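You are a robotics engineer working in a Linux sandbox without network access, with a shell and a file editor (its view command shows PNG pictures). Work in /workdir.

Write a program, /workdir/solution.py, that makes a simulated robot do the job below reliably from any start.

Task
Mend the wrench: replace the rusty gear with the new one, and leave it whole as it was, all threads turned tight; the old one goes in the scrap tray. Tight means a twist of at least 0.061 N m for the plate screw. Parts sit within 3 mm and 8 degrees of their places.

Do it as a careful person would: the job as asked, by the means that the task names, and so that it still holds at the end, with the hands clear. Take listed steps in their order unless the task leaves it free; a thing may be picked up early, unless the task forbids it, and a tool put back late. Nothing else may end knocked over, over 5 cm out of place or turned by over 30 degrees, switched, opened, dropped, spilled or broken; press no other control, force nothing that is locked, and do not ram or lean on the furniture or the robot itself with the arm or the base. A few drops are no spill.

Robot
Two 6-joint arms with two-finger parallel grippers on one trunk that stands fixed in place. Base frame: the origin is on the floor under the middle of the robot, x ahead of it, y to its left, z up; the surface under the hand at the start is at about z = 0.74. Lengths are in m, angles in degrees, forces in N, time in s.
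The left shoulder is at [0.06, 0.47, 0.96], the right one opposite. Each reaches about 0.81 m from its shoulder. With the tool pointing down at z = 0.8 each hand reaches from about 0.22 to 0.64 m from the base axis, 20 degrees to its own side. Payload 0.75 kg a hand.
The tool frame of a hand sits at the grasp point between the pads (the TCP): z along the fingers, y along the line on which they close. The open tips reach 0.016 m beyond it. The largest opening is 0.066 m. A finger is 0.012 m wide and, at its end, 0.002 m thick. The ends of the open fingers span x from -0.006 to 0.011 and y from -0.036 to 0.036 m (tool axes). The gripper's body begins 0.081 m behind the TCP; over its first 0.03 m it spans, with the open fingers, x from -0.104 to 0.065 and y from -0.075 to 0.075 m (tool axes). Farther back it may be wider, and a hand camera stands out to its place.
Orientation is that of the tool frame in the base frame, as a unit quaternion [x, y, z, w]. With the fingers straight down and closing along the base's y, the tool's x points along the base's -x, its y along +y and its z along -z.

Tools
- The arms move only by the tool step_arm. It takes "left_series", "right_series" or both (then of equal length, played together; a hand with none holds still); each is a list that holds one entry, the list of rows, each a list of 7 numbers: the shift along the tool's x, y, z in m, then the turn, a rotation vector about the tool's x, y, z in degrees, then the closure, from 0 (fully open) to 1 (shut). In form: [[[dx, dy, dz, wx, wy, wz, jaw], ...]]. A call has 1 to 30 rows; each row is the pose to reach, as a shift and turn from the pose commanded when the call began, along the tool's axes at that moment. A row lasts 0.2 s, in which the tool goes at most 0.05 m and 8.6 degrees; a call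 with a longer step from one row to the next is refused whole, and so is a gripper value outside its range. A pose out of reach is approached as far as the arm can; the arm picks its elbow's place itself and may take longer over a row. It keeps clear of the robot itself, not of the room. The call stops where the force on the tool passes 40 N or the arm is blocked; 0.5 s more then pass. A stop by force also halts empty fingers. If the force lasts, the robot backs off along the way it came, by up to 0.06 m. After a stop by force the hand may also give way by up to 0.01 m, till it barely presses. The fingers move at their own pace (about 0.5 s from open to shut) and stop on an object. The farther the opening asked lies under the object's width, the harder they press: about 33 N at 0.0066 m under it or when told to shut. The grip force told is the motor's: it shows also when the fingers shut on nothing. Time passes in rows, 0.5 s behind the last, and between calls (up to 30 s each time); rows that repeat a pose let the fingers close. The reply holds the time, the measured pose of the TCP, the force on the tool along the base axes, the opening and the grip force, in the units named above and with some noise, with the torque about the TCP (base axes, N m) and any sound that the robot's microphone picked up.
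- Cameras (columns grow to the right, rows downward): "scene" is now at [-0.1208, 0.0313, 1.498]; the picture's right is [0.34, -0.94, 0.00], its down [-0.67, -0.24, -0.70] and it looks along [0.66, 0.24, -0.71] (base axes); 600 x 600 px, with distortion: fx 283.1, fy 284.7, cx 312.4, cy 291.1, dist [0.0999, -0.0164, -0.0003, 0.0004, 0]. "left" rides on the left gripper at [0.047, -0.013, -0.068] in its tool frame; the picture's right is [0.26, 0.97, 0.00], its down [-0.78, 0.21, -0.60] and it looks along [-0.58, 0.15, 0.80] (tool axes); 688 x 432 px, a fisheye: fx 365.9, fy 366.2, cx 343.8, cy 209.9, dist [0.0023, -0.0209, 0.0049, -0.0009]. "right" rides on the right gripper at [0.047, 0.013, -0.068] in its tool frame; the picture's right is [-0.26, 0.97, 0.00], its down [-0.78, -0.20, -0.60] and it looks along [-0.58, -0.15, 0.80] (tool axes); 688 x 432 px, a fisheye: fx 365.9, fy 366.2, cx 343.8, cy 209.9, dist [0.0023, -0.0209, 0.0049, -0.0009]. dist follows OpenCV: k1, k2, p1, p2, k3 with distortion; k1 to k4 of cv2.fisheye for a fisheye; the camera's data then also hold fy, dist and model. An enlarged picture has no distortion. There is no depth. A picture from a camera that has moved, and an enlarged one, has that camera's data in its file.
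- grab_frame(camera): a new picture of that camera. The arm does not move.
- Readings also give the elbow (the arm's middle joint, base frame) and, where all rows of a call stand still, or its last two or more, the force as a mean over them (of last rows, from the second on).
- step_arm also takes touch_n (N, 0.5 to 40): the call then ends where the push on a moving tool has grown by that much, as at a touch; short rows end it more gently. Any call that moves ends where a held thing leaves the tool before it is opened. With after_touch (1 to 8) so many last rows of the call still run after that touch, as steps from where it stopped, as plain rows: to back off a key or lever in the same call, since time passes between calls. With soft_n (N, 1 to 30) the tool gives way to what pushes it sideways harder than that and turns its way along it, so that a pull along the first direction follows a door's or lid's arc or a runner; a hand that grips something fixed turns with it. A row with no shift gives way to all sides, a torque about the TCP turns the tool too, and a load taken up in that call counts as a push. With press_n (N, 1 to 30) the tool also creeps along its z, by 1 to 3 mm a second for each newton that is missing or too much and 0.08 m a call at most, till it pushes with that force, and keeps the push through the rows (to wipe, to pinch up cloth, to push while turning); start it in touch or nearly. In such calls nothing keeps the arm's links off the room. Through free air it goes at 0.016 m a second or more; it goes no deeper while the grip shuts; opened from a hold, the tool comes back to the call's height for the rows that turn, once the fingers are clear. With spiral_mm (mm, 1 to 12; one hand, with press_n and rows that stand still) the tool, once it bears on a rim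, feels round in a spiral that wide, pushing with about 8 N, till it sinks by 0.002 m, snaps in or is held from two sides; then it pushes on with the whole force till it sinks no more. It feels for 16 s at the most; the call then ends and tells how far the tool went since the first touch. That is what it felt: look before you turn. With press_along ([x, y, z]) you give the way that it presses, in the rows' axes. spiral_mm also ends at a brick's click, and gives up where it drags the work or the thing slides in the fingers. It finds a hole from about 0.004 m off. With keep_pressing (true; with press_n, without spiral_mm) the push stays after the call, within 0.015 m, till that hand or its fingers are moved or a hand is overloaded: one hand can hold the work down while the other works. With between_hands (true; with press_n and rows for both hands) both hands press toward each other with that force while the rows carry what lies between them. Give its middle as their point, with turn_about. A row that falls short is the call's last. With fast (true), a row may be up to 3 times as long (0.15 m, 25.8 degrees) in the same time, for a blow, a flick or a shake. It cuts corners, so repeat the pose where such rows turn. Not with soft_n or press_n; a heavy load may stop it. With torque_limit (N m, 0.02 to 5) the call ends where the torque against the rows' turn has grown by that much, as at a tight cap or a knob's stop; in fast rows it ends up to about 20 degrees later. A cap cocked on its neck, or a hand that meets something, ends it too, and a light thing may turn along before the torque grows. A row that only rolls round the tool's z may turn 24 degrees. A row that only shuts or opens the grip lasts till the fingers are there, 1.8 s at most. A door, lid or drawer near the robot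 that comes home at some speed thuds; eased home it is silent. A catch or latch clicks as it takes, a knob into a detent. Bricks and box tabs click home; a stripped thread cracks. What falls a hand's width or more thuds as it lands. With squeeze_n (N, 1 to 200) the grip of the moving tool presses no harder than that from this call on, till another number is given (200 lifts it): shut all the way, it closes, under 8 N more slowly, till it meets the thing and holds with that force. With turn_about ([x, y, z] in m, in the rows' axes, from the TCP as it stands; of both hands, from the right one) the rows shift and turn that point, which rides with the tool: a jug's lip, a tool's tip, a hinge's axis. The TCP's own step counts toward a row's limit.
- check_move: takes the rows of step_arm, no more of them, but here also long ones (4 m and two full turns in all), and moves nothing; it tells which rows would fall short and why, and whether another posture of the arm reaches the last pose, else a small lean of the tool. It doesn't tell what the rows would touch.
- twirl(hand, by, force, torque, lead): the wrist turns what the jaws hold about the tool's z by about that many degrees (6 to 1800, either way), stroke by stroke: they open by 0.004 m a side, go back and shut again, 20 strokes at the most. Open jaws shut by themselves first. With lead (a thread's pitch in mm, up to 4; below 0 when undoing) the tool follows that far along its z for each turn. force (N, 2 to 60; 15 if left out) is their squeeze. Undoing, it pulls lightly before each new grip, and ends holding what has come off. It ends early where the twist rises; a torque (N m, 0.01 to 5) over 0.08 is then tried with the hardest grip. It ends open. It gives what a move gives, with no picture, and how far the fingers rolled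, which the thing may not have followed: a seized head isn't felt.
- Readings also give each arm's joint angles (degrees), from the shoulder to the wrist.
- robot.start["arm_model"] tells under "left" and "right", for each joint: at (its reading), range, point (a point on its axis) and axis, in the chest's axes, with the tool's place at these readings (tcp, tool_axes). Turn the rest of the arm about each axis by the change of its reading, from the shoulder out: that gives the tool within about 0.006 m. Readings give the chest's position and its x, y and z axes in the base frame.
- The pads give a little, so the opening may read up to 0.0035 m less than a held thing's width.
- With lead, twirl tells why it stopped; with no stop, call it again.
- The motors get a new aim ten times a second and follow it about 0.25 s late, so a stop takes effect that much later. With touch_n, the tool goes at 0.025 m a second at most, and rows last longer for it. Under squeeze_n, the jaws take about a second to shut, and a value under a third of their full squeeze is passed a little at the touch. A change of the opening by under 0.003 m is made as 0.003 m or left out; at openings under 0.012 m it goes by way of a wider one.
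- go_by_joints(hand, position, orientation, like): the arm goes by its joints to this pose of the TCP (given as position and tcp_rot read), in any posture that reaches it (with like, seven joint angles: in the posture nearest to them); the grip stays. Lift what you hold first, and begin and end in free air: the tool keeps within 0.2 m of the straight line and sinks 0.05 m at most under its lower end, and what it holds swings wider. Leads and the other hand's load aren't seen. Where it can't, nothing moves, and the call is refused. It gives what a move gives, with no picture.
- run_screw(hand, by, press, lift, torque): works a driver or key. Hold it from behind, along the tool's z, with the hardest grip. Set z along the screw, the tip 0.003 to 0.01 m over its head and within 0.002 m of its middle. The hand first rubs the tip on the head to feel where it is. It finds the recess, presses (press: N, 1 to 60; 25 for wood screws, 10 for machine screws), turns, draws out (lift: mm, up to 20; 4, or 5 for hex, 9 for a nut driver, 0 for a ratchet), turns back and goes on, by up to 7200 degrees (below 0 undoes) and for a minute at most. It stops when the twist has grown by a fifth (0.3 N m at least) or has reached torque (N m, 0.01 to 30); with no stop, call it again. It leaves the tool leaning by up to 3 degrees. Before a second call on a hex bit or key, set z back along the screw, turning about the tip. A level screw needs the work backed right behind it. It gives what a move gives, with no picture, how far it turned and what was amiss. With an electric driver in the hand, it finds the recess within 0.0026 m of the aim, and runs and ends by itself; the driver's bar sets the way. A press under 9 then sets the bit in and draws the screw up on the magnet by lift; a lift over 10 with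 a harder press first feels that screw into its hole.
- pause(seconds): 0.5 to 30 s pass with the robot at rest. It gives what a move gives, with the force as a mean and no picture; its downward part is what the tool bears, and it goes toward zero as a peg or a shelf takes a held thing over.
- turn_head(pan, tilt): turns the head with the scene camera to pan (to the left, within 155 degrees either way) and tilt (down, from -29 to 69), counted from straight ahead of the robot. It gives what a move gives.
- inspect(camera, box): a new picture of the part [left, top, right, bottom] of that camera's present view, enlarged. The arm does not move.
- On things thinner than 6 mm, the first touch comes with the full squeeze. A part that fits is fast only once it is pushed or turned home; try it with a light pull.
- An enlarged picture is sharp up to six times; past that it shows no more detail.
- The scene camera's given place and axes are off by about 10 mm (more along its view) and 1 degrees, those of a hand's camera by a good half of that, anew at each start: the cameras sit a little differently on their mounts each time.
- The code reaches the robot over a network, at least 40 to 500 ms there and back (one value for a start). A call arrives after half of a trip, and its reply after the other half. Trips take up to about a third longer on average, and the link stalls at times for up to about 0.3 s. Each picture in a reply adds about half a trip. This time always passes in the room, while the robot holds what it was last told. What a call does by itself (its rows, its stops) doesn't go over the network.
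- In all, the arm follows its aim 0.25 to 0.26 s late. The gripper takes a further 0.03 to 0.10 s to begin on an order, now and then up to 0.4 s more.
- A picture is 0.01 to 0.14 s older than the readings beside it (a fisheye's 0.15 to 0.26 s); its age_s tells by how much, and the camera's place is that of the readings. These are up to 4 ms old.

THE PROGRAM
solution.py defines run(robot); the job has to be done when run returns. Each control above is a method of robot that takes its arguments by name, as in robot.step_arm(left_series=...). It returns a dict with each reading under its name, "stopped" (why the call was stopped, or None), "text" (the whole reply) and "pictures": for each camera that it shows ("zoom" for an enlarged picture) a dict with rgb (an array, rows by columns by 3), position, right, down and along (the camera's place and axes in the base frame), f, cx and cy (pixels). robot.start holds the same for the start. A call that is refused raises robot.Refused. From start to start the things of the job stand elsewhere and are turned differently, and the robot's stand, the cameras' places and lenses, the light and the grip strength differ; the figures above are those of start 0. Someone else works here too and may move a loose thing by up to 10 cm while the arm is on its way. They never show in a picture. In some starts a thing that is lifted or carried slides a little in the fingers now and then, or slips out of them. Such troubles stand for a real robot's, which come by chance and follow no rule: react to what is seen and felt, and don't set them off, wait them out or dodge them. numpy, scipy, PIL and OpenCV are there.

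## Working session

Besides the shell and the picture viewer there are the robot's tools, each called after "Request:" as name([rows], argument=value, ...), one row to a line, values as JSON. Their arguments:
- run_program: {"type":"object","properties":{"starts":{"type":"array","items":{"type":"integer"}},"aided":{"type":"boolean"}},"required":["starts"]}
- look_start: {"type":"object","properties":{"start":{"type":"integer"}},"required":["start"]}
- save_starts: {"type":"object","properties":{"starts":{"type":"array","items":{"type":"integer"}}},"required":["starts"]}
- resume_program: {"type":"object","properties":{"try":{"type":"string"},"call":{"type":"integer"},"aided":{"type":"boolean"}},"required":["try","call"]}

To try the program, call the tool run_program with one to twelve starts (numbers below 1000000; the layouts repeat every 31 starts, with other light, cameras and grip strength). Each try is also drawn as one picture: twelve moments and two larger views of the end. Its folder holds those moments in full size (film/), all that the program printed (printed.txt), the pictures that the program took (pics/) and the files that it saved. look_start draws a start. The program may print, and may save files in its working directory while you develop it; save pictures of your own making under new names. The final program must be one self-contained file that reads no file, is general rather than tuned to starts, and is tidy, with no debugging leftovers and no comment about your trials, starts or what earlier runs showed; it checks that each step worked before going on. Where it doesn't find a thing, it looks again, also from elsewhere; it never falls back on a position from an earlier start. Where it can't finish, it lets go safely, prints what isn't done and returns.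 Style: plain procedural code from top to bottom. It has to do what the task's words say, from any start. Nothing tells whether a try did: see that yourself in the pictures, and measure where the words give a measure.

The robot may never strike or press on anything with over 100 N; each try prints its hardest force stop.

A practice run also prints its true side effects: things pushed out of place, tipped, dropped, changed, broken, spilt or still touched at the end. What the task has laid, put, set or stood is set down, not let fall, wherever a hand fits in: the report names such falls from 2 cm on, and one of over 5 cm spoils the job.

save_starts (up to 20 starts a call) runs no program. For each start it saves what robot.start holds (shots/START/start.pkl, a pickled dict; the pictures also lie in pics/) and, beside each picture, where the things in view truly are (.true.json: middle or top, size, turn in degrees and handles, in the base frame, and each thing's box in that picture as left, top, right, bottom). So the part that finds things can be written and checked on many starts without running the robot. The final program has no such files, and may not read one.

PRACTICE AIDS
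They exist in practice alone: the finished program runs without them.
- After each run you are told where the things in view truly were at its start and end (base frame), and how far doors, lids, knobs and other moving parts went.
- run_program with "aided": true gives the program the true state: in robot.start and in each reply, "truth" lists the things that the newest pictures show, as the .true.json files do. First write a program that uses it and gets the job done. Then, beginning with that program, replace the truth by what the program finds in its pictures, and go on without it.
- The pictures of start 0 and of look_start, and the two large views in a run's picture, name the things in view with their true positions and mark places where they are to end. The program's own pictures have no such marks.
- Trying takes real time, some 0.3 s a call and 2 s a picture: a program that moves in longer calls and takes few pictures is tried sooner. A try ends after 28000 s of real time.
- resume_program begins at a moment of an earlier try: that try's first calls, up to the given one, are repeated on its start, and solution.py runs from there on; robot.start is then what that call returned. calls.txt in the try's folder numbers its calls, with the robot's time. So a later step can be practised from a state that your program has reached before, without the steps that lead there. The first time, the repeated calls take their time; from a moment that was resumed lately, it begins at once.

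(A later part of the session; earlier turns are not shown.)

```bash
cd /workdir && cat src/f_arm.py src/g_eye.py
```

```text
# ---------------------------------------------------------------- the robot and its errors
# cell.errors holds the left arm's joint offsets and sag, its camera's mount and the board's pose.
# A joint only moves once its command leads it by cell.slack, give or take its FRICTION.

cell = SimpleNamespace()
OFFSET, SAG, MOUNT, PLACE = (slice(i, i + 6) for i in (0, 6, 12, 18))
ERROR_SIZES = np.r_[np.array([2, 2, 2, 2.5, 2, 2.5, 0.01, 1, 1, 1, 1, 0.01]) * DEG,
                    np.full(3, 6 * MM), np.full(3, 0.7 * DEG), np.full(3, 15 * MM), np.array([0.1, 0.1, 1.5]) * DEG]
SLACK = np.array([0, -0.7, 0.25, 0.25, -0.47, 0]) * DEG
FRICTION = np.array([0.37, 0.88, 0.6, 0.25, 0.37, 0.45]) * DEG
LAG_PER_NEWTON = np.array([0, 0.1, 0.075, 0, 0, 0]) * DEG
JOINT_EASE = np.array([0.15, 20, 0.4, 20, 20, 20]) * DEG
WIDEST, CLEAR = 66 * MM, 70 * MM
TIPS = UP * 16 * MM
DOWN = frame(axes=np.diag([-1.0, 1.0, -1.0]))


class Unfinished(Exception):
    """A step that did not work."""


class Dropped(Exception):
    """The held thing has left the fingers."""


def order(control, **arguments):
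    cell.reading = getattr(cell.robot, control)(**arguments)
    return cell.reading


def read_pose(hand="left"):
    return frame(cell.reading[hand + "_position"], Rotation.from_quat(cell.reading[hand + "_tcp_rot"]).as_matrix())


def read_angles(hand="left"):
    """The joint readings, their rounding mended with the reading of the tool's pose."""
    angles = np.array(cell.reading[hand + "_joint angles"])[JOINTS] * DEG
    pose, jacobian = forward(cell.arms[hand], angles)
    weighted = jacobian.T * np.repeat([100, 1], 3)
    return angles + np.linalg.solve(weighted @ jacobian + np.eye(6), weighted @ gap(read_pose(hand), pose))


def read_lag():
    angles = read_angles()
    return angles_for(cell.arms["left"], cell.command["left"], angles) - angles


def opening():
    return cell.reading["left_width"]


def board_pose():
    return nudged(cell.board, cell.errors[PLACE]) @ frame(-cell.trim)


def mount_pose():
    return nudged(cell.mount, cell.errors[MOUNT])


def weight_levers(angles):
    pose, jacobian = forward(cell.arms["left"], angles)
    return jacobian[2] + np.cross(jacobian[3:].T, pose[:3, :3] @ [-0.01, 0, -0.12])[:, 2]


def true_angles(angles):
    return angles + cell.errors[OFFSET] + cell.errors[SAG] * weight_levers(angles)


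def tool_pose(angles=None):
    """Where the left tool truly is, in the board's frame."""
    angles = read_angles() if angles is None else angles
    return inverse(board_pose()) @ forward(cell.arms["left"], true_angles(angles))[0]


def angles_at(goal, near):
    """The joint readings that put the left tool at this pose in the board's frame."""
    angles = angles_for(cell.arms["left"], board_pose() @ goal, near)
    return 2 * angles - true_angles(angles)


def moved_over(lever):
    """Turns a step of a rigid body at one point into its step at the point that lies lever from there."""
    matrix = np.eye(6)
    matrix[:3, 3:] = np.cross(lever, np.eye(3))
    return matrix


def camera_model(angles):
    """The hand camera's pose in the board's frame (in the tool's, without angles) and its slopes by the errors."""
    slopes = np.zeros((6, len(ERROR_SIZES)))
    if angles is None:
        slopes[:, MOUNT] = np.eye(6)
        return mount_pose(), slopes
    tool, jacobian = forward(cell.arms["left"], true_angles(angles))
    camera, board = tool @ mount_pose(), board_pose()
    slopes[:, OFFSET] = moved_over(camera[:3, 3] - tool[:3, 3]) @ jacobian
    slopes[:, SAG] = slopes[:, OFFSET] * weight_levers(angles)
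    slopes[:, MOUNT] = np.kron(np.eye(2), tool[:3, :3])
    slopes[:, PLACE] = -moved_over(camera[:3, 3] - board[:3, 3])
    return inverse(board) @ camera, np.kron(np.eye(2), board[:3, :3].T) @ slopes


def calibrate(angles, camera):
    """Add a sighting of the hand camera's pose, and fit the errors to all sightings so far."""
    weight = np.linalg.inv(camera["doubt"] + (spread(0.05, 0.02) if angles is None else spread(0.15, 0.05)))
    cell.sightings.append((angles, camera["pose"], weight))
    for round_ in range(4):
        normal = np.diag(ERROR_SIZES ** -2.0)
        pull = -normal @ cell.errors
        for angles, pose, weight in cell.sightings:
            expected, slopes = camera_model(angles)
            miss = gap(pose, expected)
            trust = 1 / (1 + miss @ weight @ miss / 25) if round_ else 1
            normal += trust * slopes.T @ weight @ slopes
            pull += trust * slopes.T @ weight @ miss
        cell.error_doubt = np.linalg.inv(normal)
        cell.errors = cell.errors + cell.error_doubt @ pull


# ---------------------------------------------------------------- where things are
# cell.places gives for each thing what it is on (None for the table) and its pose there.

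def place_of(name):
    if name in (None, "hand"):
        return tool_pose() if name else frame()
    on, pose = cell.places[name]
    return place_of(on) @ pose


def bottom_of(name):
    """The hand, or the lowest thing of the pile that this one is part of."""
    return bottom_of(cell.places[name][0]) if name != "hand" and cell.places[name][0] else name


def attach(name, on):
    cell.places[name] = (on, inverse(place_of(on)) @ place_of(name))


def seat_of(name):
    return place_of(SEATS[name][0]) @ frame(SEATS[name][1])


def held():
    return next((name for name, (on, _) in cell.places.items() if on == "hand"), None)


def corners_of(name):
    return np.vstack([part["corners"] for part in solids(SHAPES[name])])


def working_point():
    """The foot of what the fingers hold, or else their tips, in the tool's frame."""
    return cell.places[held()][1][:3, 3] if held() else TIPS


# ---------------------------------------------------------------- moving

def upright(place, yaw):
    return frame(place) @ yawed(yaw) @ DOWN


def raised(pose, height):
    return frame(UP * height) @ pose


def leaned(goal, axis=None):
    """The goal, leaned about the fingertips as far as the arm's reach demands: outward, or about the axis."""
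    arm, tips = cell.arms["left"], frame(carry(goal, TIPS))
    outward = np.cross(tips[:3, 3] - carry(inverse(board_pose()), arm["point"][1]), UP)
    axis = unit(outward if axis is None else axis * np.sign(axis @ outward))
    for angle in np.arange(0, 40, 0.25) * DEG:
        pose = tips @ frame(axes=turn(axis * angle)) @ inverse(tips) @ goal
        if overreach(arm, board_pose() @ pose) < 0:
            break
    return pose


def play(hand, rows, end, **options):
    """Play the rows, which lead to the end pose; returns why the arm stopped, or None."""
    rows = [[*map(float, row), cell.jaw[hand]] for row in rows]
    stopped = order("step_arm", **{hand + "_series": [rows]}, **options)["stopped"]
    cell.command[hand] = read_pose(hand) if stopped else end
    if stopped and hand == "left":
        cell.slack = np.zeros(6)
    if held() and opening() < cell.grip - 4 * MM:
        raise Dropped
    return stopped


def send(hand, poses, width=None, hold=0):
    """Command these poses of the base frame in turn; returns why the arm stopped, or None."""
    if width is not None:
        cell.jaw[hand] = 1 - width / WIDEST
    path, last = [], cell.command[hand]
    for pose in poses + poses[-1:] * hold:
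        step = gap(pose, last)
        count = int(max(np.linalg.norm(step[:3]) / 0.045, np.linalg.norm(step[3:]) / (8.3 * DEG))) + 1
        path += [nudged(last, step * (i + 1) / count) for i in range(count)]
        last = pose
    for part in (path[first:first + 20] for first in range(0, len(path), 20)):
        steps = [inverse(cell.command[hand]) @ pose for pose in part]
        if play(hand, [np.r_[step[:3, 3], turn_vector(step) / DEG] for step in steps], part[-1]):
            break
    return cell.reading["stopped"]


def set_jaws(width):
    send("left", [cell.command["left"]], width)


def relax():
    """Ease the command to where no joint is about to slip."""
    send("left", [forward(cell.arms["left"], read_angles() + cell.slack)[0]])


def roll(degrees, width, **options):
    """Set the jaws, then roll the left wrist; a positive roll tightens a screw."""
    cell.jaw["left"] = 1 - width / WIDEST
    turns = np.r_[np.linspace(0, degrees, int(abs(degrees) / 23.9) + 2), degrees]
    return play("left", [[0, 0, 0, 0, 0, t] for t in turns], cell.command["left"] @ yawed(degrees), **options)


def roll_for(goal):
    """The wrist's roll at this pose of the tool in the board's frame."""
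    arm, goal = cell.arms["left"], board_pose() @ goal
    out = goal[:3, 3] - arm["point"][0]
    return np.angle(-(goal[0, 0] + 1j * goal[1, 0]) / (out[0] + 1j * out[1])) - cell.errors[OFFSET][5]


def push():
    """The upward force that the left hand reads, the joints' friction included."""
    return cell.reading.get("left_mean force", cell.reading["left_contact_force"])[2]


def note_slack(moved):
    """Learn the slack of the joints that have just moved freely, by these angles."""
    if not cell.reading["stopped"] and -11 < push() < 4.5:
        cell.slack += 0.5 * (np.abs(moved) > 0.25 * DEG) * (read_lag() - np.sign(moved) * FRICTION - cell.slack)


def glide(goal, width=None):
    """Move the left tool straight to a pose in the board's frame, allowing for the joints' friction."""
    angles, lag = read_angles(), read_lag()
    start = tool_pose(angles)
    step = gap(goal, start)
    yaw = turn_vector(goal @ inverse(start))[2]
    yaw += 2 * np.pi * np.round((roll_for(goal) - angles[5] - yaw) / (2 * np.pi))
    step[3:] = turn_vector(yawed(-yaw / DEG) @ goal @ inverse(start))
    count = int(max(np.linalg.norm(step[:3]) / 0.025, abs(yaw) / (7.5 * DEG), np.linalg.norm(step[3:]) / (5 * DEG))) + 1
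    poses = []
    for part in np.r_[np.arange(1, count), count - 0.25, count] / count:
        pose = nudged(nudged(start, step * part), np.r_[0, 0, 0, 0, 0, yaw * part])
        before, angles = angles, angles_at(pose, angles)
        share = np.clip(np.abs(angles - before) / (0.3 * DEG), 0, 1)
        lag += share * (cell.slack + np.sign(angles - before) * FRICTION - lag)
        poses.append(forward(cell.arms["left"], angles + lag)[0])
    send("left", poses, width, hold=1)
    note_slack(angles - before)


def travel(goal, width=None):
    """Go to the goal, passing over all that stands on the board."""
    load = [carry(inverse(tool_pose()) @ place_of(n), corners_of(n)) for n in cell.places if bottom_of(n) == "hand"]
    start = tool_pose()
    lacking = [CLEAR - carry(pose, np.vstack([TIPS, *load]))[:, 2].min() for pose in (start, goal)]
    if lacking[0] > 4 * MM:
        glide(leaned(raised(start, lacking[0])))
    if lacking[1] > 4 * MM:
        glide(leaned(raised(goal, lacking[1])), width)
    glide(leaned(goal), width)
    if np.linalg.norm(miss(leaned(goal))[:3]) > 12 * MM:
        glide(leaned(goal))


def miss(goal):
    """The step from the tool to the goal, taken at the working point."""
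    return gap(goal @ frame(working_point()), tool_pose() @ frame(working_point()))


def steer(goal, rise, force=0.0):
    """One small step: the tool rises (or sinks) by so much, presses down harder by force, and makes for the goal's axis.

    The wrist does most of the sideways work and the shoulder the height, since the big joints stick.
    """
    arm, angles, lag = cell.arms["left"], read_angles(), read_lag()
    step = miss(goal)
    step[2] = rise
    tool, jacobian = forward(arm, true_angles(angles))
    jacobian = np.kron(np.eye(2), board_pose()[:3, :3].T) @ moved_over(tool[:3, :3] @ working_point()) @ jacobian
    weighted = jacobian.T @ np.linalg.inv(spread(0.1, 0.5))
    change = np.linalg.solve(weighted @ jacobian + np.diag(JOINT_EASE ** -2.0), weighted @ step)
    lag[3:] = cell.slack[3:] = np.clip(0.7 * cell.slack[3:] + 0.3 * lag[3:], -1.2 * DEG, 1.2 * DEG)
    if rise:
        brink = cell.slack[1] - np.sign(rise) * (FRICTION[1] - 0.25 * DEG)
        lag[1] = min(lag[1], brink) if rise > 0 else max(lag[1], brink)
    send("left", [forward(arm, angles + change + lag + force * LAG_PER_NEWTON)[0]], hold=2)
    note_slack((read_angles() - angles) * (np.arange(6) < 3))


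def centre(goal, within=0.5 * MM):
    """Bring the working point onto the goal's axis."""
    for _ in range(4):
        if np.linalg.norm(miss(goal)[:2]) > within:
            steer(goal, 0)


def lower(goal, force=5.5, pace=3 * MM):
    """Sink along the goal's axis; returns whether the tool got there before it met something."""
    for _ in range(40):
        left = -miss(goal)[2]
        if left < 0.5 * MM:
            return True
        steer(goal, -np.clip(left / 2, min(left, pace), 4 * pace))
        if push() > force:
            break
    return False


def lift(goal, pace=8 * MM, force=20):
    """Rise along the goal's axis; returns whether the tool got there without pulling hard."""
    for _ in range(20):
        if miss(goal)[2] < 0:
            return True
        steer(goal, min(pace, miss(goal)[2] + 2 * MM))
        if push() < -force:
            break
    return False


# ---------------------------------------------------------------- looking

def enlarged(name, picture, camera, point, radius):
    """An enlarged picture of what lies within the radius round a point."""
    seen = carry(inverse(camera), point)
    size = np.array(picture["rgb"].shape[1::-1])
    half = np.clip(picture["f"] * radius / np.linalg.norm(seen), size[0] / 12, size[1] / 2 - 1)
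    middle = np.clip(project(picture, seen), half, size - half)
    return cell.robot.inspect(camera=name, box=[int(v) for v in (*(middle - half), *(middle + half))])["pictures"]["zoom"]


def from_above(picture, camera, points):
    """The colours that the picture shows at a grid of points."""
    pixels = project(picture, carry(inverse(camera), points)).astype(np.float32)
    return cv2.remap(cv2.GaussianBlur(picture["rgb"], (0, 0), 0.8), pixels, None, cv2.INTER_LINEAR).astype(float) + 3


def grid(x0, x1, y0, y1, z, pitch):
    return np.stack(np.broadcast_arrays(np.arange(x0, x1, pitch)[:, None], np.arange(y0, y1, pitch), z), -1)


def is_mat(colours):
    red, green, blue = np.moveaxis(colours, -1, 0)
    return (blue > 1.3 * red) & (green > 1.1 * red) & (blue > 40)


def has_tint(name, colours):
    """Where the colours are those of this thing."""
    red, green, blue = np.moveaxis(colours, -1, 0)
    light = colours.mean(-1) / np.median(np.r_[colours[is_mat(colours)].ravel(), 80])
    warm = np.log(red / blue)
    return {"lever": (red > 2 * green) & (green < 1.35 * blue),
            "tray": (red > 1.6 * green) & (green > 1.35 * blue) & (light > 0.7),
            "plate": (light < 0.5) & (np.abs(warm) < 0.4),
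            "new gear": (light > 1.2) & (np.abs(warm) < 0.3),
            "rusty gear": (red > 1.35 * green) & (green > 1.1 * blue) & (light < 0.9)}[name]


def blobs(mask, least=1):
    """The mask's connected parts, largest first."""
    count, labels, stats, _ = cv2.connectedComponentsWithStats(mask.astype(np.uint8))
    return [labels == i for i in sorted(range(1, count), key=lambda i: -stats[i, 4]) if stats[i, 4] >= least]


def thing(shape, on, pose, doubt=None):
    return {"shape": shape, "on": on, "pose": pose, "doubt": spread(0, 0) if doubt is None else doubt}


def flat(shift_mm, turn_deg):
    """The doubt of a thing that can only slide and turn on a level top."""
    return spread([shift_mm, shift_mm, 0], [0, 0, turn_deg])


def known_things(doubts):
    """The board, the wrench, what is held, and the loose things that have a doubt."""
    names = [n for n in cell.places if bottom_of(n) in ("board", "body", "hand", *doubts)]
    return {n: thing(SHAPES[n], *cell.places[n], doubts.get(n)) for n in names}


def finger_things(on, outlined):
    return {f"finger {side}": thing(shape if outlined else bare(shape), on, frame([0, side * opening() / 2, 0]))
            for side, shape in FINGERS.items()}


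def find_board():
    """Find the board in the scene camera; returns its rough pose in the base frame, or None."""
    picture = cell.robot.grab_frame(camera="scene")["pictures"]["scene"]
    camera = told_camera(picture)
    points = grid(0.1, 0.9, -0.7, 0.7, 0.75, 3 * MM)
    for mat in blobs(is_mat(from_above(picture, camera, points)), 8000)[:2]:
        middle, sides, angle = cv2.minAreaRect(points[mat][:, :2].astype(np.float32))
        yaw = (angle + 90 * (sides[0] > sides[1]) + 90) % 180 - 90
        close = enlarged("scene", picture, camera, [*middle, 0.75], 0.4)
        for half_turn in (0, 180):
            board = frame([*middle, 0.75]) @ yawed(yaw + half_turn) @ frame([*-MAT_EDGE.mean(0), 0])
            things = {"camera": thing([], None, inverse(board) @ camera, spread(12, 0.8)), **known_things({})}
            result = fit([close], things)
            if result["board"]["share"] > 0.6:
                cell.overview = {**close, "eye": result["camera"]["pose"]}
                return camera @ inverse(cell.overview["eye"])
    return None


def look_at_fingers():
    picture = cell.robot.grab_frame(camera="left")["pictures"]["left"]
    camera, slopes = camera_model(None)
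    fingers = finger_things(None, True)
    doubt = slopes @ cell.error_doubt @ slopes.T + spread(1, 0.3)
    result = fit([picture], {"camera": thing([], None, camera, doubt), **fingers})
    seen = min(result[name]["share"] for name in fingers) > 0.6
    if seen:
        calibrate(None, result["camera"])
    return seen


def take_pictures(point, radius):
    """The hand camera's view, and the same enlarged round a point."""
    cell.pictures = [cell.robot.grab_frame(camera="left")["pictures"]["left"]]
    if point is not None:
        cell.pictures.append(enlarged("left", cell.pictures[0], camera_model(read_angles())[0], point, radius))


def look(point=None, radius=0.05, doubts=None):
    """Look, and correct the arm's errors and the things' places. Returns the names of the things recognised.

    doubts tells for some things how far off their places may be.
    """
    doubts = {"body": flat(0.7, 0.25), **(doubts or {})}
    cell.trim = np.zeros(3)
    take_pictures(point, radius)
    camera, slopes = camera_model(read_angles())
    result = fit(cell.pictures, {"camera": thing([], None, camera, slopes @ cell.error_doubt @ slopes.T + spread(0.5, 0.15)),
                                 "hand": thing([], "camera", inverse(mount_pose())),
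                                 **finger_things("hand", False), **known_things(doubts)})
    camera = result["camera"]["pose"]
    cell.views = [{**picture, "eye": camera} for picture in cell.pictures]
    seen = [name for name in cell.places if name in result and result[name]["share"] > 0.55]
    if "board" in seen and result["board"]["shown"] > 100:
        calibrate(read_angles(), result["camera"])
    if point is not None:
        cell.trim = carry(camera @ inverse(camera_model(read_angles())[0]), point) - point
    for name in set(doubts) & {"body", *seen}:
        cell.places[name] = (cell.places[name][0], result[name]["pose"])
    return seen


def identify(name, on, guesses, doubt, views=None):
    """Fit a thing, from each guess of its pose, to the last enlarged view or the given ones. Keeps a good best fit."""
    things = {**known_things({}), "hand": thing([], None, tool_pose()), **({} if views else finger_things("hand", False))}
    things = {n: {**t, "shape": bare(t["shape"])} for n, t in things.items() if name not in (n, t["on"])}
    things["camera"] = thing([], None, frame())
    results = [fit(views or cell.views[-1:], {**things, name: thing(SHAPES[name], on, guess, doubt)})[name] for guess in guesses]
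    best = max(results, key=lambda result: result["shown"] * (result["share"] - 0.4), default=None)
    found = best is not None and best["share"] > 0.6
    if found:
        cell.places[name] = (on, best["pose"])
    return found


def patches(name, view):
    """Rough poses for a thing, from the patches of its tint in a view, largest first."""
    corners = corners_of(name)
    points = grid(-0.13, 0.19, -0.25, 0.3, min(corners[:, 2].max(), 25 * MM), 1.5 * MM)
    colours = from_above(view, view["eye"], points)
    mask = has_tint(name, colours) & (colours.max(-1) > 4)
    for other, pose in [(BODY, place_of("body")), *((t["shape"], tool_pose() @ t["pose"]) for t in finger_things(None, False).values())]:
        mask[mask] = ~hidden(points[mask], view["eye"][:3, 3], other, pose)
    area = np.prod(np.ptp(corners, axis=0)[:2]) / (1.5 * MM) ** 2
    poses = []
    for blob in blobs(cv2.morphologyEx(mask.astype(np.uint8), cv2.MORPH_OPEN, np.ones((3, 3))), area / 8):
        middle, sides, angle = cv2.minAreaRect(points[blob][:, :2].astype(np.float32))
        if blob.sum() < 2 * area:
            poses.append(frame([*middle, 0]) @ yawed(angle + 90 * (sides[0] > sides[1])))
    return poses


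def gear_guesses(place):
    """The poses at which a gear near this place would have its teeth where the last view shows them."""
    points = grid(-0.05, 0.05, -0.05, 0.05, 21.7 * MM, 0.35 * MM) + place
    ring = grid(-66, 67, -66, 67, 0, 1) @ [0.35 * MM, 0.35j * MM, 0]
    teeth = np.exp(-0.5 * ((np.abs(ring) - 21.1 * MM) / (0.5 * MM)) ** 2 - 48j * np.angle(ring))
    response = fftconvolve(np.log(from_above(cell.views[-1], cell.views[-1]["eye"], points).mean(2)), teeth, "same")
    best = np.unravel_index(np.abs(response).argmax(), response.shape)
    return [frame(points[best] - UP * 21.7 * MM) @ yawed(7.5 * i - np.angle(response[best]) / 48 / DEG) for i in range(12)]


def recognise(name, place):
    """Make out a loose thing in the last views, near this place."""
    if name.endswith("gear"):
        guesses = gear_guesses(place)
        top = from_above(cell.views[-1], cell.views[-1]["eye"], carry(guesses[0], grid(-5, 5, -5, 5, 55, 1) * MM))
        rusty = np.median(top[..., 0] / top[..., 2]) > 1.5
        return rusty == (name == "rusty gear") and identify(name, None, guesses, flat(0.4, 0.5))
    if name in cell.places and identify(name, None, [place_of(name)], spread([2, 2, 0.3], [0.5, 0.5, 3])):
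        return True
    corners = corners_of(name)
    middle = (corners.min(0) + corners.max(0)) / 2 * [1, 1, 0]
    guesses = [pose @ yawed(yaw) @ frame(-middle) for pose in patches(name, cell.views[0]) for yaw in (0, 180)
               if np.linalg.norm(pose[:2, 3] - place[:2]) < 45 * MM]
    return identify(name, None, guesses, flat(3, 6))


def ball_contrasts(name):
    """How plainly each face of a gear's square drive shows the detent ball; NaN for the faces turned away."""
    view, face = cell.views[-1], grid(-3.5, 3.6, 41.8, 48.9, -9.5, 0.25)[..., [0, 2, 1]] * MM
    contrasts = np.full(4, np.nan)
    for i in range(4):
        pose = place_of(name) @ yawed(90 * i)
        if unit(carry(inverse(pose), view["eye"][:3, 3]) - face[14, 14])[1] < -0.18:
            shade = np.log(from_above(view, view["eye"], carry(pose, face)))
            contrasts[i] = np.abs(shade - cv2.GaussianBlur(shade, (0, 0), 6)).mean()
    return contrasts
```

```bash
cd /workdir && cat src/h_job.py
```

```text
# ---------------------------------------------------------------- finding and moving things

# For each thing: where the tool holds it, how wide the jaws open for that, and its width there.
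GRIPS = {"lever": (upright([0, 0, 18.5 * MM], 90) @ frame([-2 * MM, 0, 0]), 24 * MM, 12.8 * MM),
         "plate": (upright([0, 0, 22 * MM], -90) @ frame([-3 * MM, 0, 0]), 46 * MM, 34.2 * MM),
         "rusty gear": (upright([0, 0, 54 * MM], -90) @ frame([-3 * MM, 0, 0]), 32 * MM, 18.6 * MM),
         "new gear": (upright([0, 0, 54 * MM], -90) @ frame([-3 * MM, 0, 0]), 32 * MM, 18.6 * MM)}
# How high over its seat a part first meets the wrench.
ENTRIES = {"lever": 10 * MM, "plate": 27 * MM, "new gear": 22 * MM}
SPOTS = [frame([x * MM, y * MM, 0]) @ yawed(-90) for x, y in ((0, 100), (-75, 0), (-75, -70), (-20, 170), (-75, 60), (40, 120))]
PLATE_SPOTS = [frame([-80 * MM, 148 * MM, 8 * MM]), *(frame([-87 * MM, y * MM, 0]) @ yawed(-90) for y in (60, -60, 0, 225))]


def wake(robot):
    cell.robot, cell.reading = robot, robot.start
    cell.arms = {hand: arm_of(robot.start, hand) for hand in ("left", "right")}
    cell.command = {hand: read_pose(hand) for hand in cell.arms}
    cell.jaw = {hand: 0.0 for hand in cell.arms}
    cell.mount = inverse(read_pose()) @ told_camera(robot.start["pictures"]["left"])
    cell.errors, cell.error_doubt, cell.sightings = 0 * ERROR_SIZES, np.diag(ERROR_SIZES ** 2), []
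    cell.slack, cell.trim = SLACK.copy(), np.zeros(3)
    cell.places = {"board": (None, frame()), "body": (None, frame())}
    cell.places.update({name: (on, frame(place)) for name, (on, place) in SEATS.items() if name != "new gear"})


def stand_back(hand):
    send(hand, [upright([0.27, 0.42 if hand == "left" else -0.42, 1.0], 0)])


def survey():
    """Find the board, and learn from several views of it where the left hand truly is."""
    stand_back("right")
    stand_back("left")
    for pan, tilt in ((0, 52), (20, 45), (-20, 45)):
        order("turn_head", pan=pan, tilt=tilt)
        board = find_board()
        if board is not None:
            break
    else:
        raise Unfinished("the work board was not found")
    cell.board = frame(board[:3, 3], turn(UP * turn_vector(board)[2]))
    for name in ("new gear", "tray"):
        cell.places.update({name: (None, pose) for pose in patches(name, cell.overview)[:1]})
    glide(upright([0, 0.09, 0.16], -90), 50 * MM)
    look_at_fingers()
    set_jaws(WIDEST)
    look()
    for place, yaw in (([-0.02, 0.09, 0.14], -170), ([0, 0.01, 0.11], -90), ([-0.02, 0, 0.11], 0), ([0, -0.03, 0.095], 90)):
        glide(leaned(upright(place, yaw)))
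        look([0, -0.015, 0.02], 0.07)


def view_from(yaw, place, radius=0.05, doubts=None):
    """Look at a place from one side, with the fingers out of the way."""
    travel(upright([*place[:2], 0.05 + radius], yaw) @ frame([0.015, 0, 0]), WIDEST)
    return look([*place[:2], 0.025], radius, doubts)


def likely_places(name):
    """Where a thing was last, then where the cameras show its tint."""
    if name in cell.places:
        yield place_of(name)[:3, 3]
        yield from (pose[:3, 3] for pose in patches(name, cell.views[0])[:2])
    travel(upright([-0.05, 0.15, 0.2], 0))
    stand_back("left")
    if find_board() is not None:
        yield from (pose[:3, 3] for pose in patches(name, cell.overview)[:3])
    for place in ([-0.03, 0.18], [-0.03, -0.05], [0.06, 0.08]):
        view_from(0, place, 0.15)
        yield from (pose[:3, 3] for pose in patches(name, cell.views[0])[:2])


def find(name):
    for place in likely_places(name):
        for yaw in (0, -90):
            view_from(yaw, place, 0.09 if name == "tray" else 0.055)
            if recognise(name, place):
                return
    raise Unfinished(f"the {name} was not found")


def find_ball(name):
    """Turn a gear's frame so that the detent ball of its drive faces along -y."""
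    pose = place_of(name)
    contrasts = np.full(4, np.nan)
    for side in (45, 225, 135, 315):
        yaw = np.arctan2(pose[1, 0], pose[0, 0]) / DEG + side
        if abs(roll_for(upright(pose[:3, 3], yaw))) < 170 * DEG and not (contrasts > 0.055).any():
            if name in view_from(yaw, pose[:3, 3], 0.045, {name: flat(1, 1)}):
                contrasts = np.fmax(contrasts, ball_contrasts(name))
    cell.places[name] = (None, place_of(name) @ yawed(90 * np.argmax(np.nan_to_num(contrasts, nan=0.04))))


def grip_of(name):
    """The most upright pose of the tool that holds the thing, within the wrist's roll."""
    grips = [place_of(name) @ yawed(yaw) @ GRIPS[name][0] for yaw in range(0, 360, 90 if name.endswith("gear") else 180)]
    return min((leaned(grip, grip[:3, 1]) for grip in grips if abs(roll_for(grip)) < 165 * DEG), key=lambda grip: round(grip[2, 2], 3))


def look_at_load():
    """Find how the held thing lies in the fingers."""
    name = held()
    lever = moved_over(cell.places[name][1][:3, 3] - TIPS)
    doubts = {n: flat(0.6, 0) for n in SCREWS if name == "plate"}
    for doubt in (spread([1, 0.2, 1], [0.4, 2, 1]), spread([4, 0.3, 4], [0.6, 8, 2])):
        if name in look(carry(place_of(name), corners_of(name).mean(0)), 0.05, {name: lever @ doubt @ lever.T, **doubts}):
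            return True
    return False


def take(name):
    """Grip a thing and lift it off what it is on."""
    _, width, size = GRIPS[name]
    for _ in range(4):
        loose = cell.places[name][0] is None
        if loose:
            find(name)
            if name == "new gear":
                find_ball(name)
        elif name == "plate":
            undo_screws()
        hover = corners_of(name)[:, 2].max() - GRIPS[name][0][2, 3] + 28 * MM
        travel(raised(grip_of(name), hover), width)
        point = carry(place_of(name), corners_of(name).mean(0))
        if name not in look(point, 0.05, {name: flat(1, 2)}) and loose:
            continue
        goal = grip_of(name)
        centre(goal, 1.5 * MM)
        if lower(goal):
            centre(goal, MM)
            set_jaws(0)
            if abs(opening() - size) < 2 * MM:
                cell.grip = opening()
                attach(name, "hand")
                if draw_off(name, loose):
                    return
                attach(name, SEATS[name][0])
        set_jaws(width)
        lift(raised(goal, hover))
    raise Unfinished(f"the {name} could not be taken")


def draw_off(name, loose):
    """Raise what the fingers have gripped; the lever needs a pull."""
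    start = tool_pose()
    for _ in range(12 if name == "lever" and not loose else 0):
        if miss(start)[2] > -4 * MM and push() > -32:
            steer(start, 0, force=-4)
    if lift(raised(start, 5 * MM if loose else ENTRIES.get(name, 22 * MM)), force=12 if name == "plate" else 22):
        return True
    lower(start)
    return False


def release(name, on, pose):
    """Let the held thing go, which now lies on the other at this pose, and rise clear of it."""
    cell.places[name] = (on, pose)
    relax()
    set_jaws(GRIPS[name][1])
    lift(raised(tool_pose(), 8 * MM))


def set_down(name, pose):
    """Stand the held thing at this pose; returns whether it met the top at the right height."""
    travel(raised(pose, 35 * MM) @ inverse(cell.places[name][1]))
    look_at_load()
    goal = pose @ inverse(cell.places[name][1])
    lower(raised(goal, 4 * MM))
    centre(goal, MM)
    lower(raised(goal, -3 * MM), force=4.5, pace=2 * MM)
    if miss(goal)[2] < -3 * MM:
        return False
    release(name, None, pose)
    return True


def outline_of(name, pose):
    points = np.vstack([corners_of(name), *(part["edges"][:, :3] for part in SHAPES[name])])
    return carry(pose, np.vstack([points, points.mean(0)]))[:, :2]


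def park(name):
    """Put the held thing aside, where it has room."""
    others = KDTree(np.vstack([outline_of(n, pose) for n, (on, pose) in cell.places.items() if on is None and n != "board"]))
    spots = PLATE_SPOTS if name == "plate" else SPOTS
    for spot in sorted(spots, key=lambda spot: -min(others.query(outline_of(name, spot))[0].min(), 28 * MM))[:3]:
        if set_down(name, spot):
            return
    raise Unfinished(f"no free place was found for the {name}")


def scrap(name):
    """Stand the held thing in the tray."""
    for _ in range(3):
        floor = place_of("tray")[:3, 3] + UP * 4 * MM
        pose = frame(floor) @ yawed(90)
        travel(raised(pose, 50 * MM) @ inverse(cell.places[name][1]))
        if "tray" not in look(floor, 0.12, {"tray": flat(3, 4)}):
            park(name)
            find("tray")
            take(name)
        elif set_down(name, frame(place_of("tray")[:3, 3] + UP * 4 * MM) @ yawed(90)):
            return
    raise Unfinished(f"the {name} is not in the tray")


def seat(name):
    """Feed the held part into its place in the wrench, feeling round for the way in."""
    def goal(height, aside=(0, 0)):
        return leaned(seat_of(name) @ frame([*aside, height]) @ inverse(cell.places[name][1]))

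    entry = ENTRIES[name]
    travel(goal(entry + 14 * MM))
    for aside in np.vstack([[0, 0], [0, 0], disc(0.8 * MM, 6), disc(1.5 * MM, 6)]):
        look_at_load()
        lower(goal(entry + 3 * MM, aside))
        centre(goal(0, aside), 0.4 * MM)
        for height in (entry - 4 * MM, 10 * MM, 0) if name == "plate" else (entry - 4 * MM, 0):
            lower(goal(height - MM, aside), force=4.5, pace=2 * MM)
            centre(goal(0, aside), 0.6 * MM)
        if name == "lever" and miss(goal(0))[2] > -6 * MM:
            for _ in range(10):
                if "snap" not in cell.reading["text"] and push() < 24:
                    steer(goal(0, aside), 0, force=3)
        if miss(goal(0))[2] > -1.8 * MM:
            release(name, SEATS[name][0], frame(SEATS[name][1]))
            return
        lift(goal(entry + 4 * MM))
    raise Unfinished(f"the {name} would not go into its place")


def move(name, put):
    """Take a thing and put it somewhere; if it slips out of the fingers, find it and begin again."""
    for _ in range(5):
        try:
            take(name)
            put(name)
            return
        except Dropped:
            cell.places[held()] = (None, frame(place_of(held())[:3, 3] * [1, 1, 0]))
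    raise Unfinished(f"the {name} keeps slipping out of the fingers")


# ---------------------------------------------------------------- the screws

SCREW_OPENING, PITCH = 16 * MM, 0.7 * MM


def inspect_screws():
    """Find, from two sides, how the screws and the pawl's stem stand."""
    views = []
    for yaw in (0, 90):
        travel(upright([0, -0.045, 0.088], yaw) @ frame([0.015, 0, 0]), WIDEST)
        look([0, -0.042, 0.036], 0.035, {"plate": flat(0.5, 0.7)})
        views.append(cell.views[-1])
    identify("pawl", "body", [frame(STEM) @ yawed(yaw) for yaw in (-10, 0, 10)], flat(0.7, 4), views)
    for name in SCREWS:
        hole = SEATS[name][1]
        guesses = [frame(hole + UP * height * MM) for height in (0, 2.5, 5, 8.5)]
        guesses += [frame(hole - UP * 3.7 * MM, turn([*axis, 0])) @ frame(UP * 12.5 * MM)
                    for lean, count in ((13, 6), (26, 10), (39, 14)) for axis in disc(lean * DEG, count)]
        identify(name, "plate", guesses, spread(0.8, 4), views)


def height_of(name):
    """How far a screw's head stands over the plate."""
    return (cell.places[name][1][:3, 3] - SEATS[name][1])[2]


def screw_grip(name, wrist, height=49.7 * MM):
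    """The pose of the tool that holds a screw's head with the wrist rolled to this angle."""
    place = np.r_[carry(place_of("body"), SEATS[name][1])[:2], height]
    return leaned(upright(place, wrist - roll_for(upright(place, 0)) / DEG) @ frame([-2 * MM, 0, 0]))


def stroke(name, degrees, **options):
    """Take a new grip on a screw's head and turn it. Returns whether the grip lasted, and why the hand stopped.

    The jaws shut along the arm's reach, the way in which the hand is least steady.
    """
    wrist = np.sign(degrees) * (90 if abs(degrees) > 180 else 120)
    goal = screw_grip(name, wrist)
    if np.linalg.norm(miss(goal)[:2]) > 10 * MM:
        travel(raised(goal, 24 * MM), SCREW_OPENING)
    lift(raised(goal, 5 * MM))
    roll(read_angles()[5] / DEG - wrist, SCREW_OPENING)
    for _ in range(4):
        centre(goal, 1.5 * MM)
        if miss(goal)[2] > -0.8 * MM:
            break
        lower(goal, pace=2.5 * MM)
    stopped = roll(degrees, 0, **options)
    lasted = 5 * MM < opening() < 9 * MM
    set_jaws(SCREW_OPENING)
    return lasted, stopped


def undo_screws():
    """Turn both screws out of their threads; they stay standing in the plate."""
    fast = SCREWS
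    for _ in range(4):
        for name in fast:
            left = 5.9 * MM - min(height_of(name), 4.5 * MM)
            for _ in range(20):
                if left > 0 and stroke(name, -260)[0]:
                    left -= PITCH * 260 / 360
        inspect_screws()
        fast = [name for name in SCREWS if height_of(name) < 4.4 * MM]
        if not fast:
            return
    raise Unfinished("the plate's screws did not come loose")


def stand_up(name):
    """Pinch a screw that leans on the rim of its hole upright, so that it drops in."""
    lean = place_of(name)[:2, 3] - seat_of(name)[:2, 3]
    wrist = (roll_for(upright(seat_of(name)[:3, 3], np.arctan2(lean[1], lean[0]) / DEG + 90)) / DEG + 90) % 180 - 90
    goal = screw_grip(name, wrist, 55 * MM)
    travel(raised(goal, 16 * MM), 2 * np.linalg.norm(lean) + 17 * MM)
    centre(goal, MM)
    lower(goal, pace=2.5 * MM)
    centre(goal)
    set_jaws(0)
    set_jaws(SCREW_OPENING)


def drive_home(name):
    """Run a screw down till it bears, then tighten it."""
    stops = 0
    for _ in range(18):
        lasted, stopped = stroke(name, 260, torque_limit=0.04)
        stops = stops + 1 if lasted and stopped else 0
        if stops == 2:
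            break
    for _ in range(5):
        stroke(name, 80)


def tighten_screws():
    for _ in range(6):
        inspect_screws()
        perched = [name for name in SCREWS if height_of(name) > 6.3 * MM or place_of(name)[2, 2] < np.cos(15 * DEG)]
        if not perched:
            break
        stand_up(perched[0])
    tight = {name: drive_home(name) for name in SCREWS}
    inspect_screws()
    return tight
```

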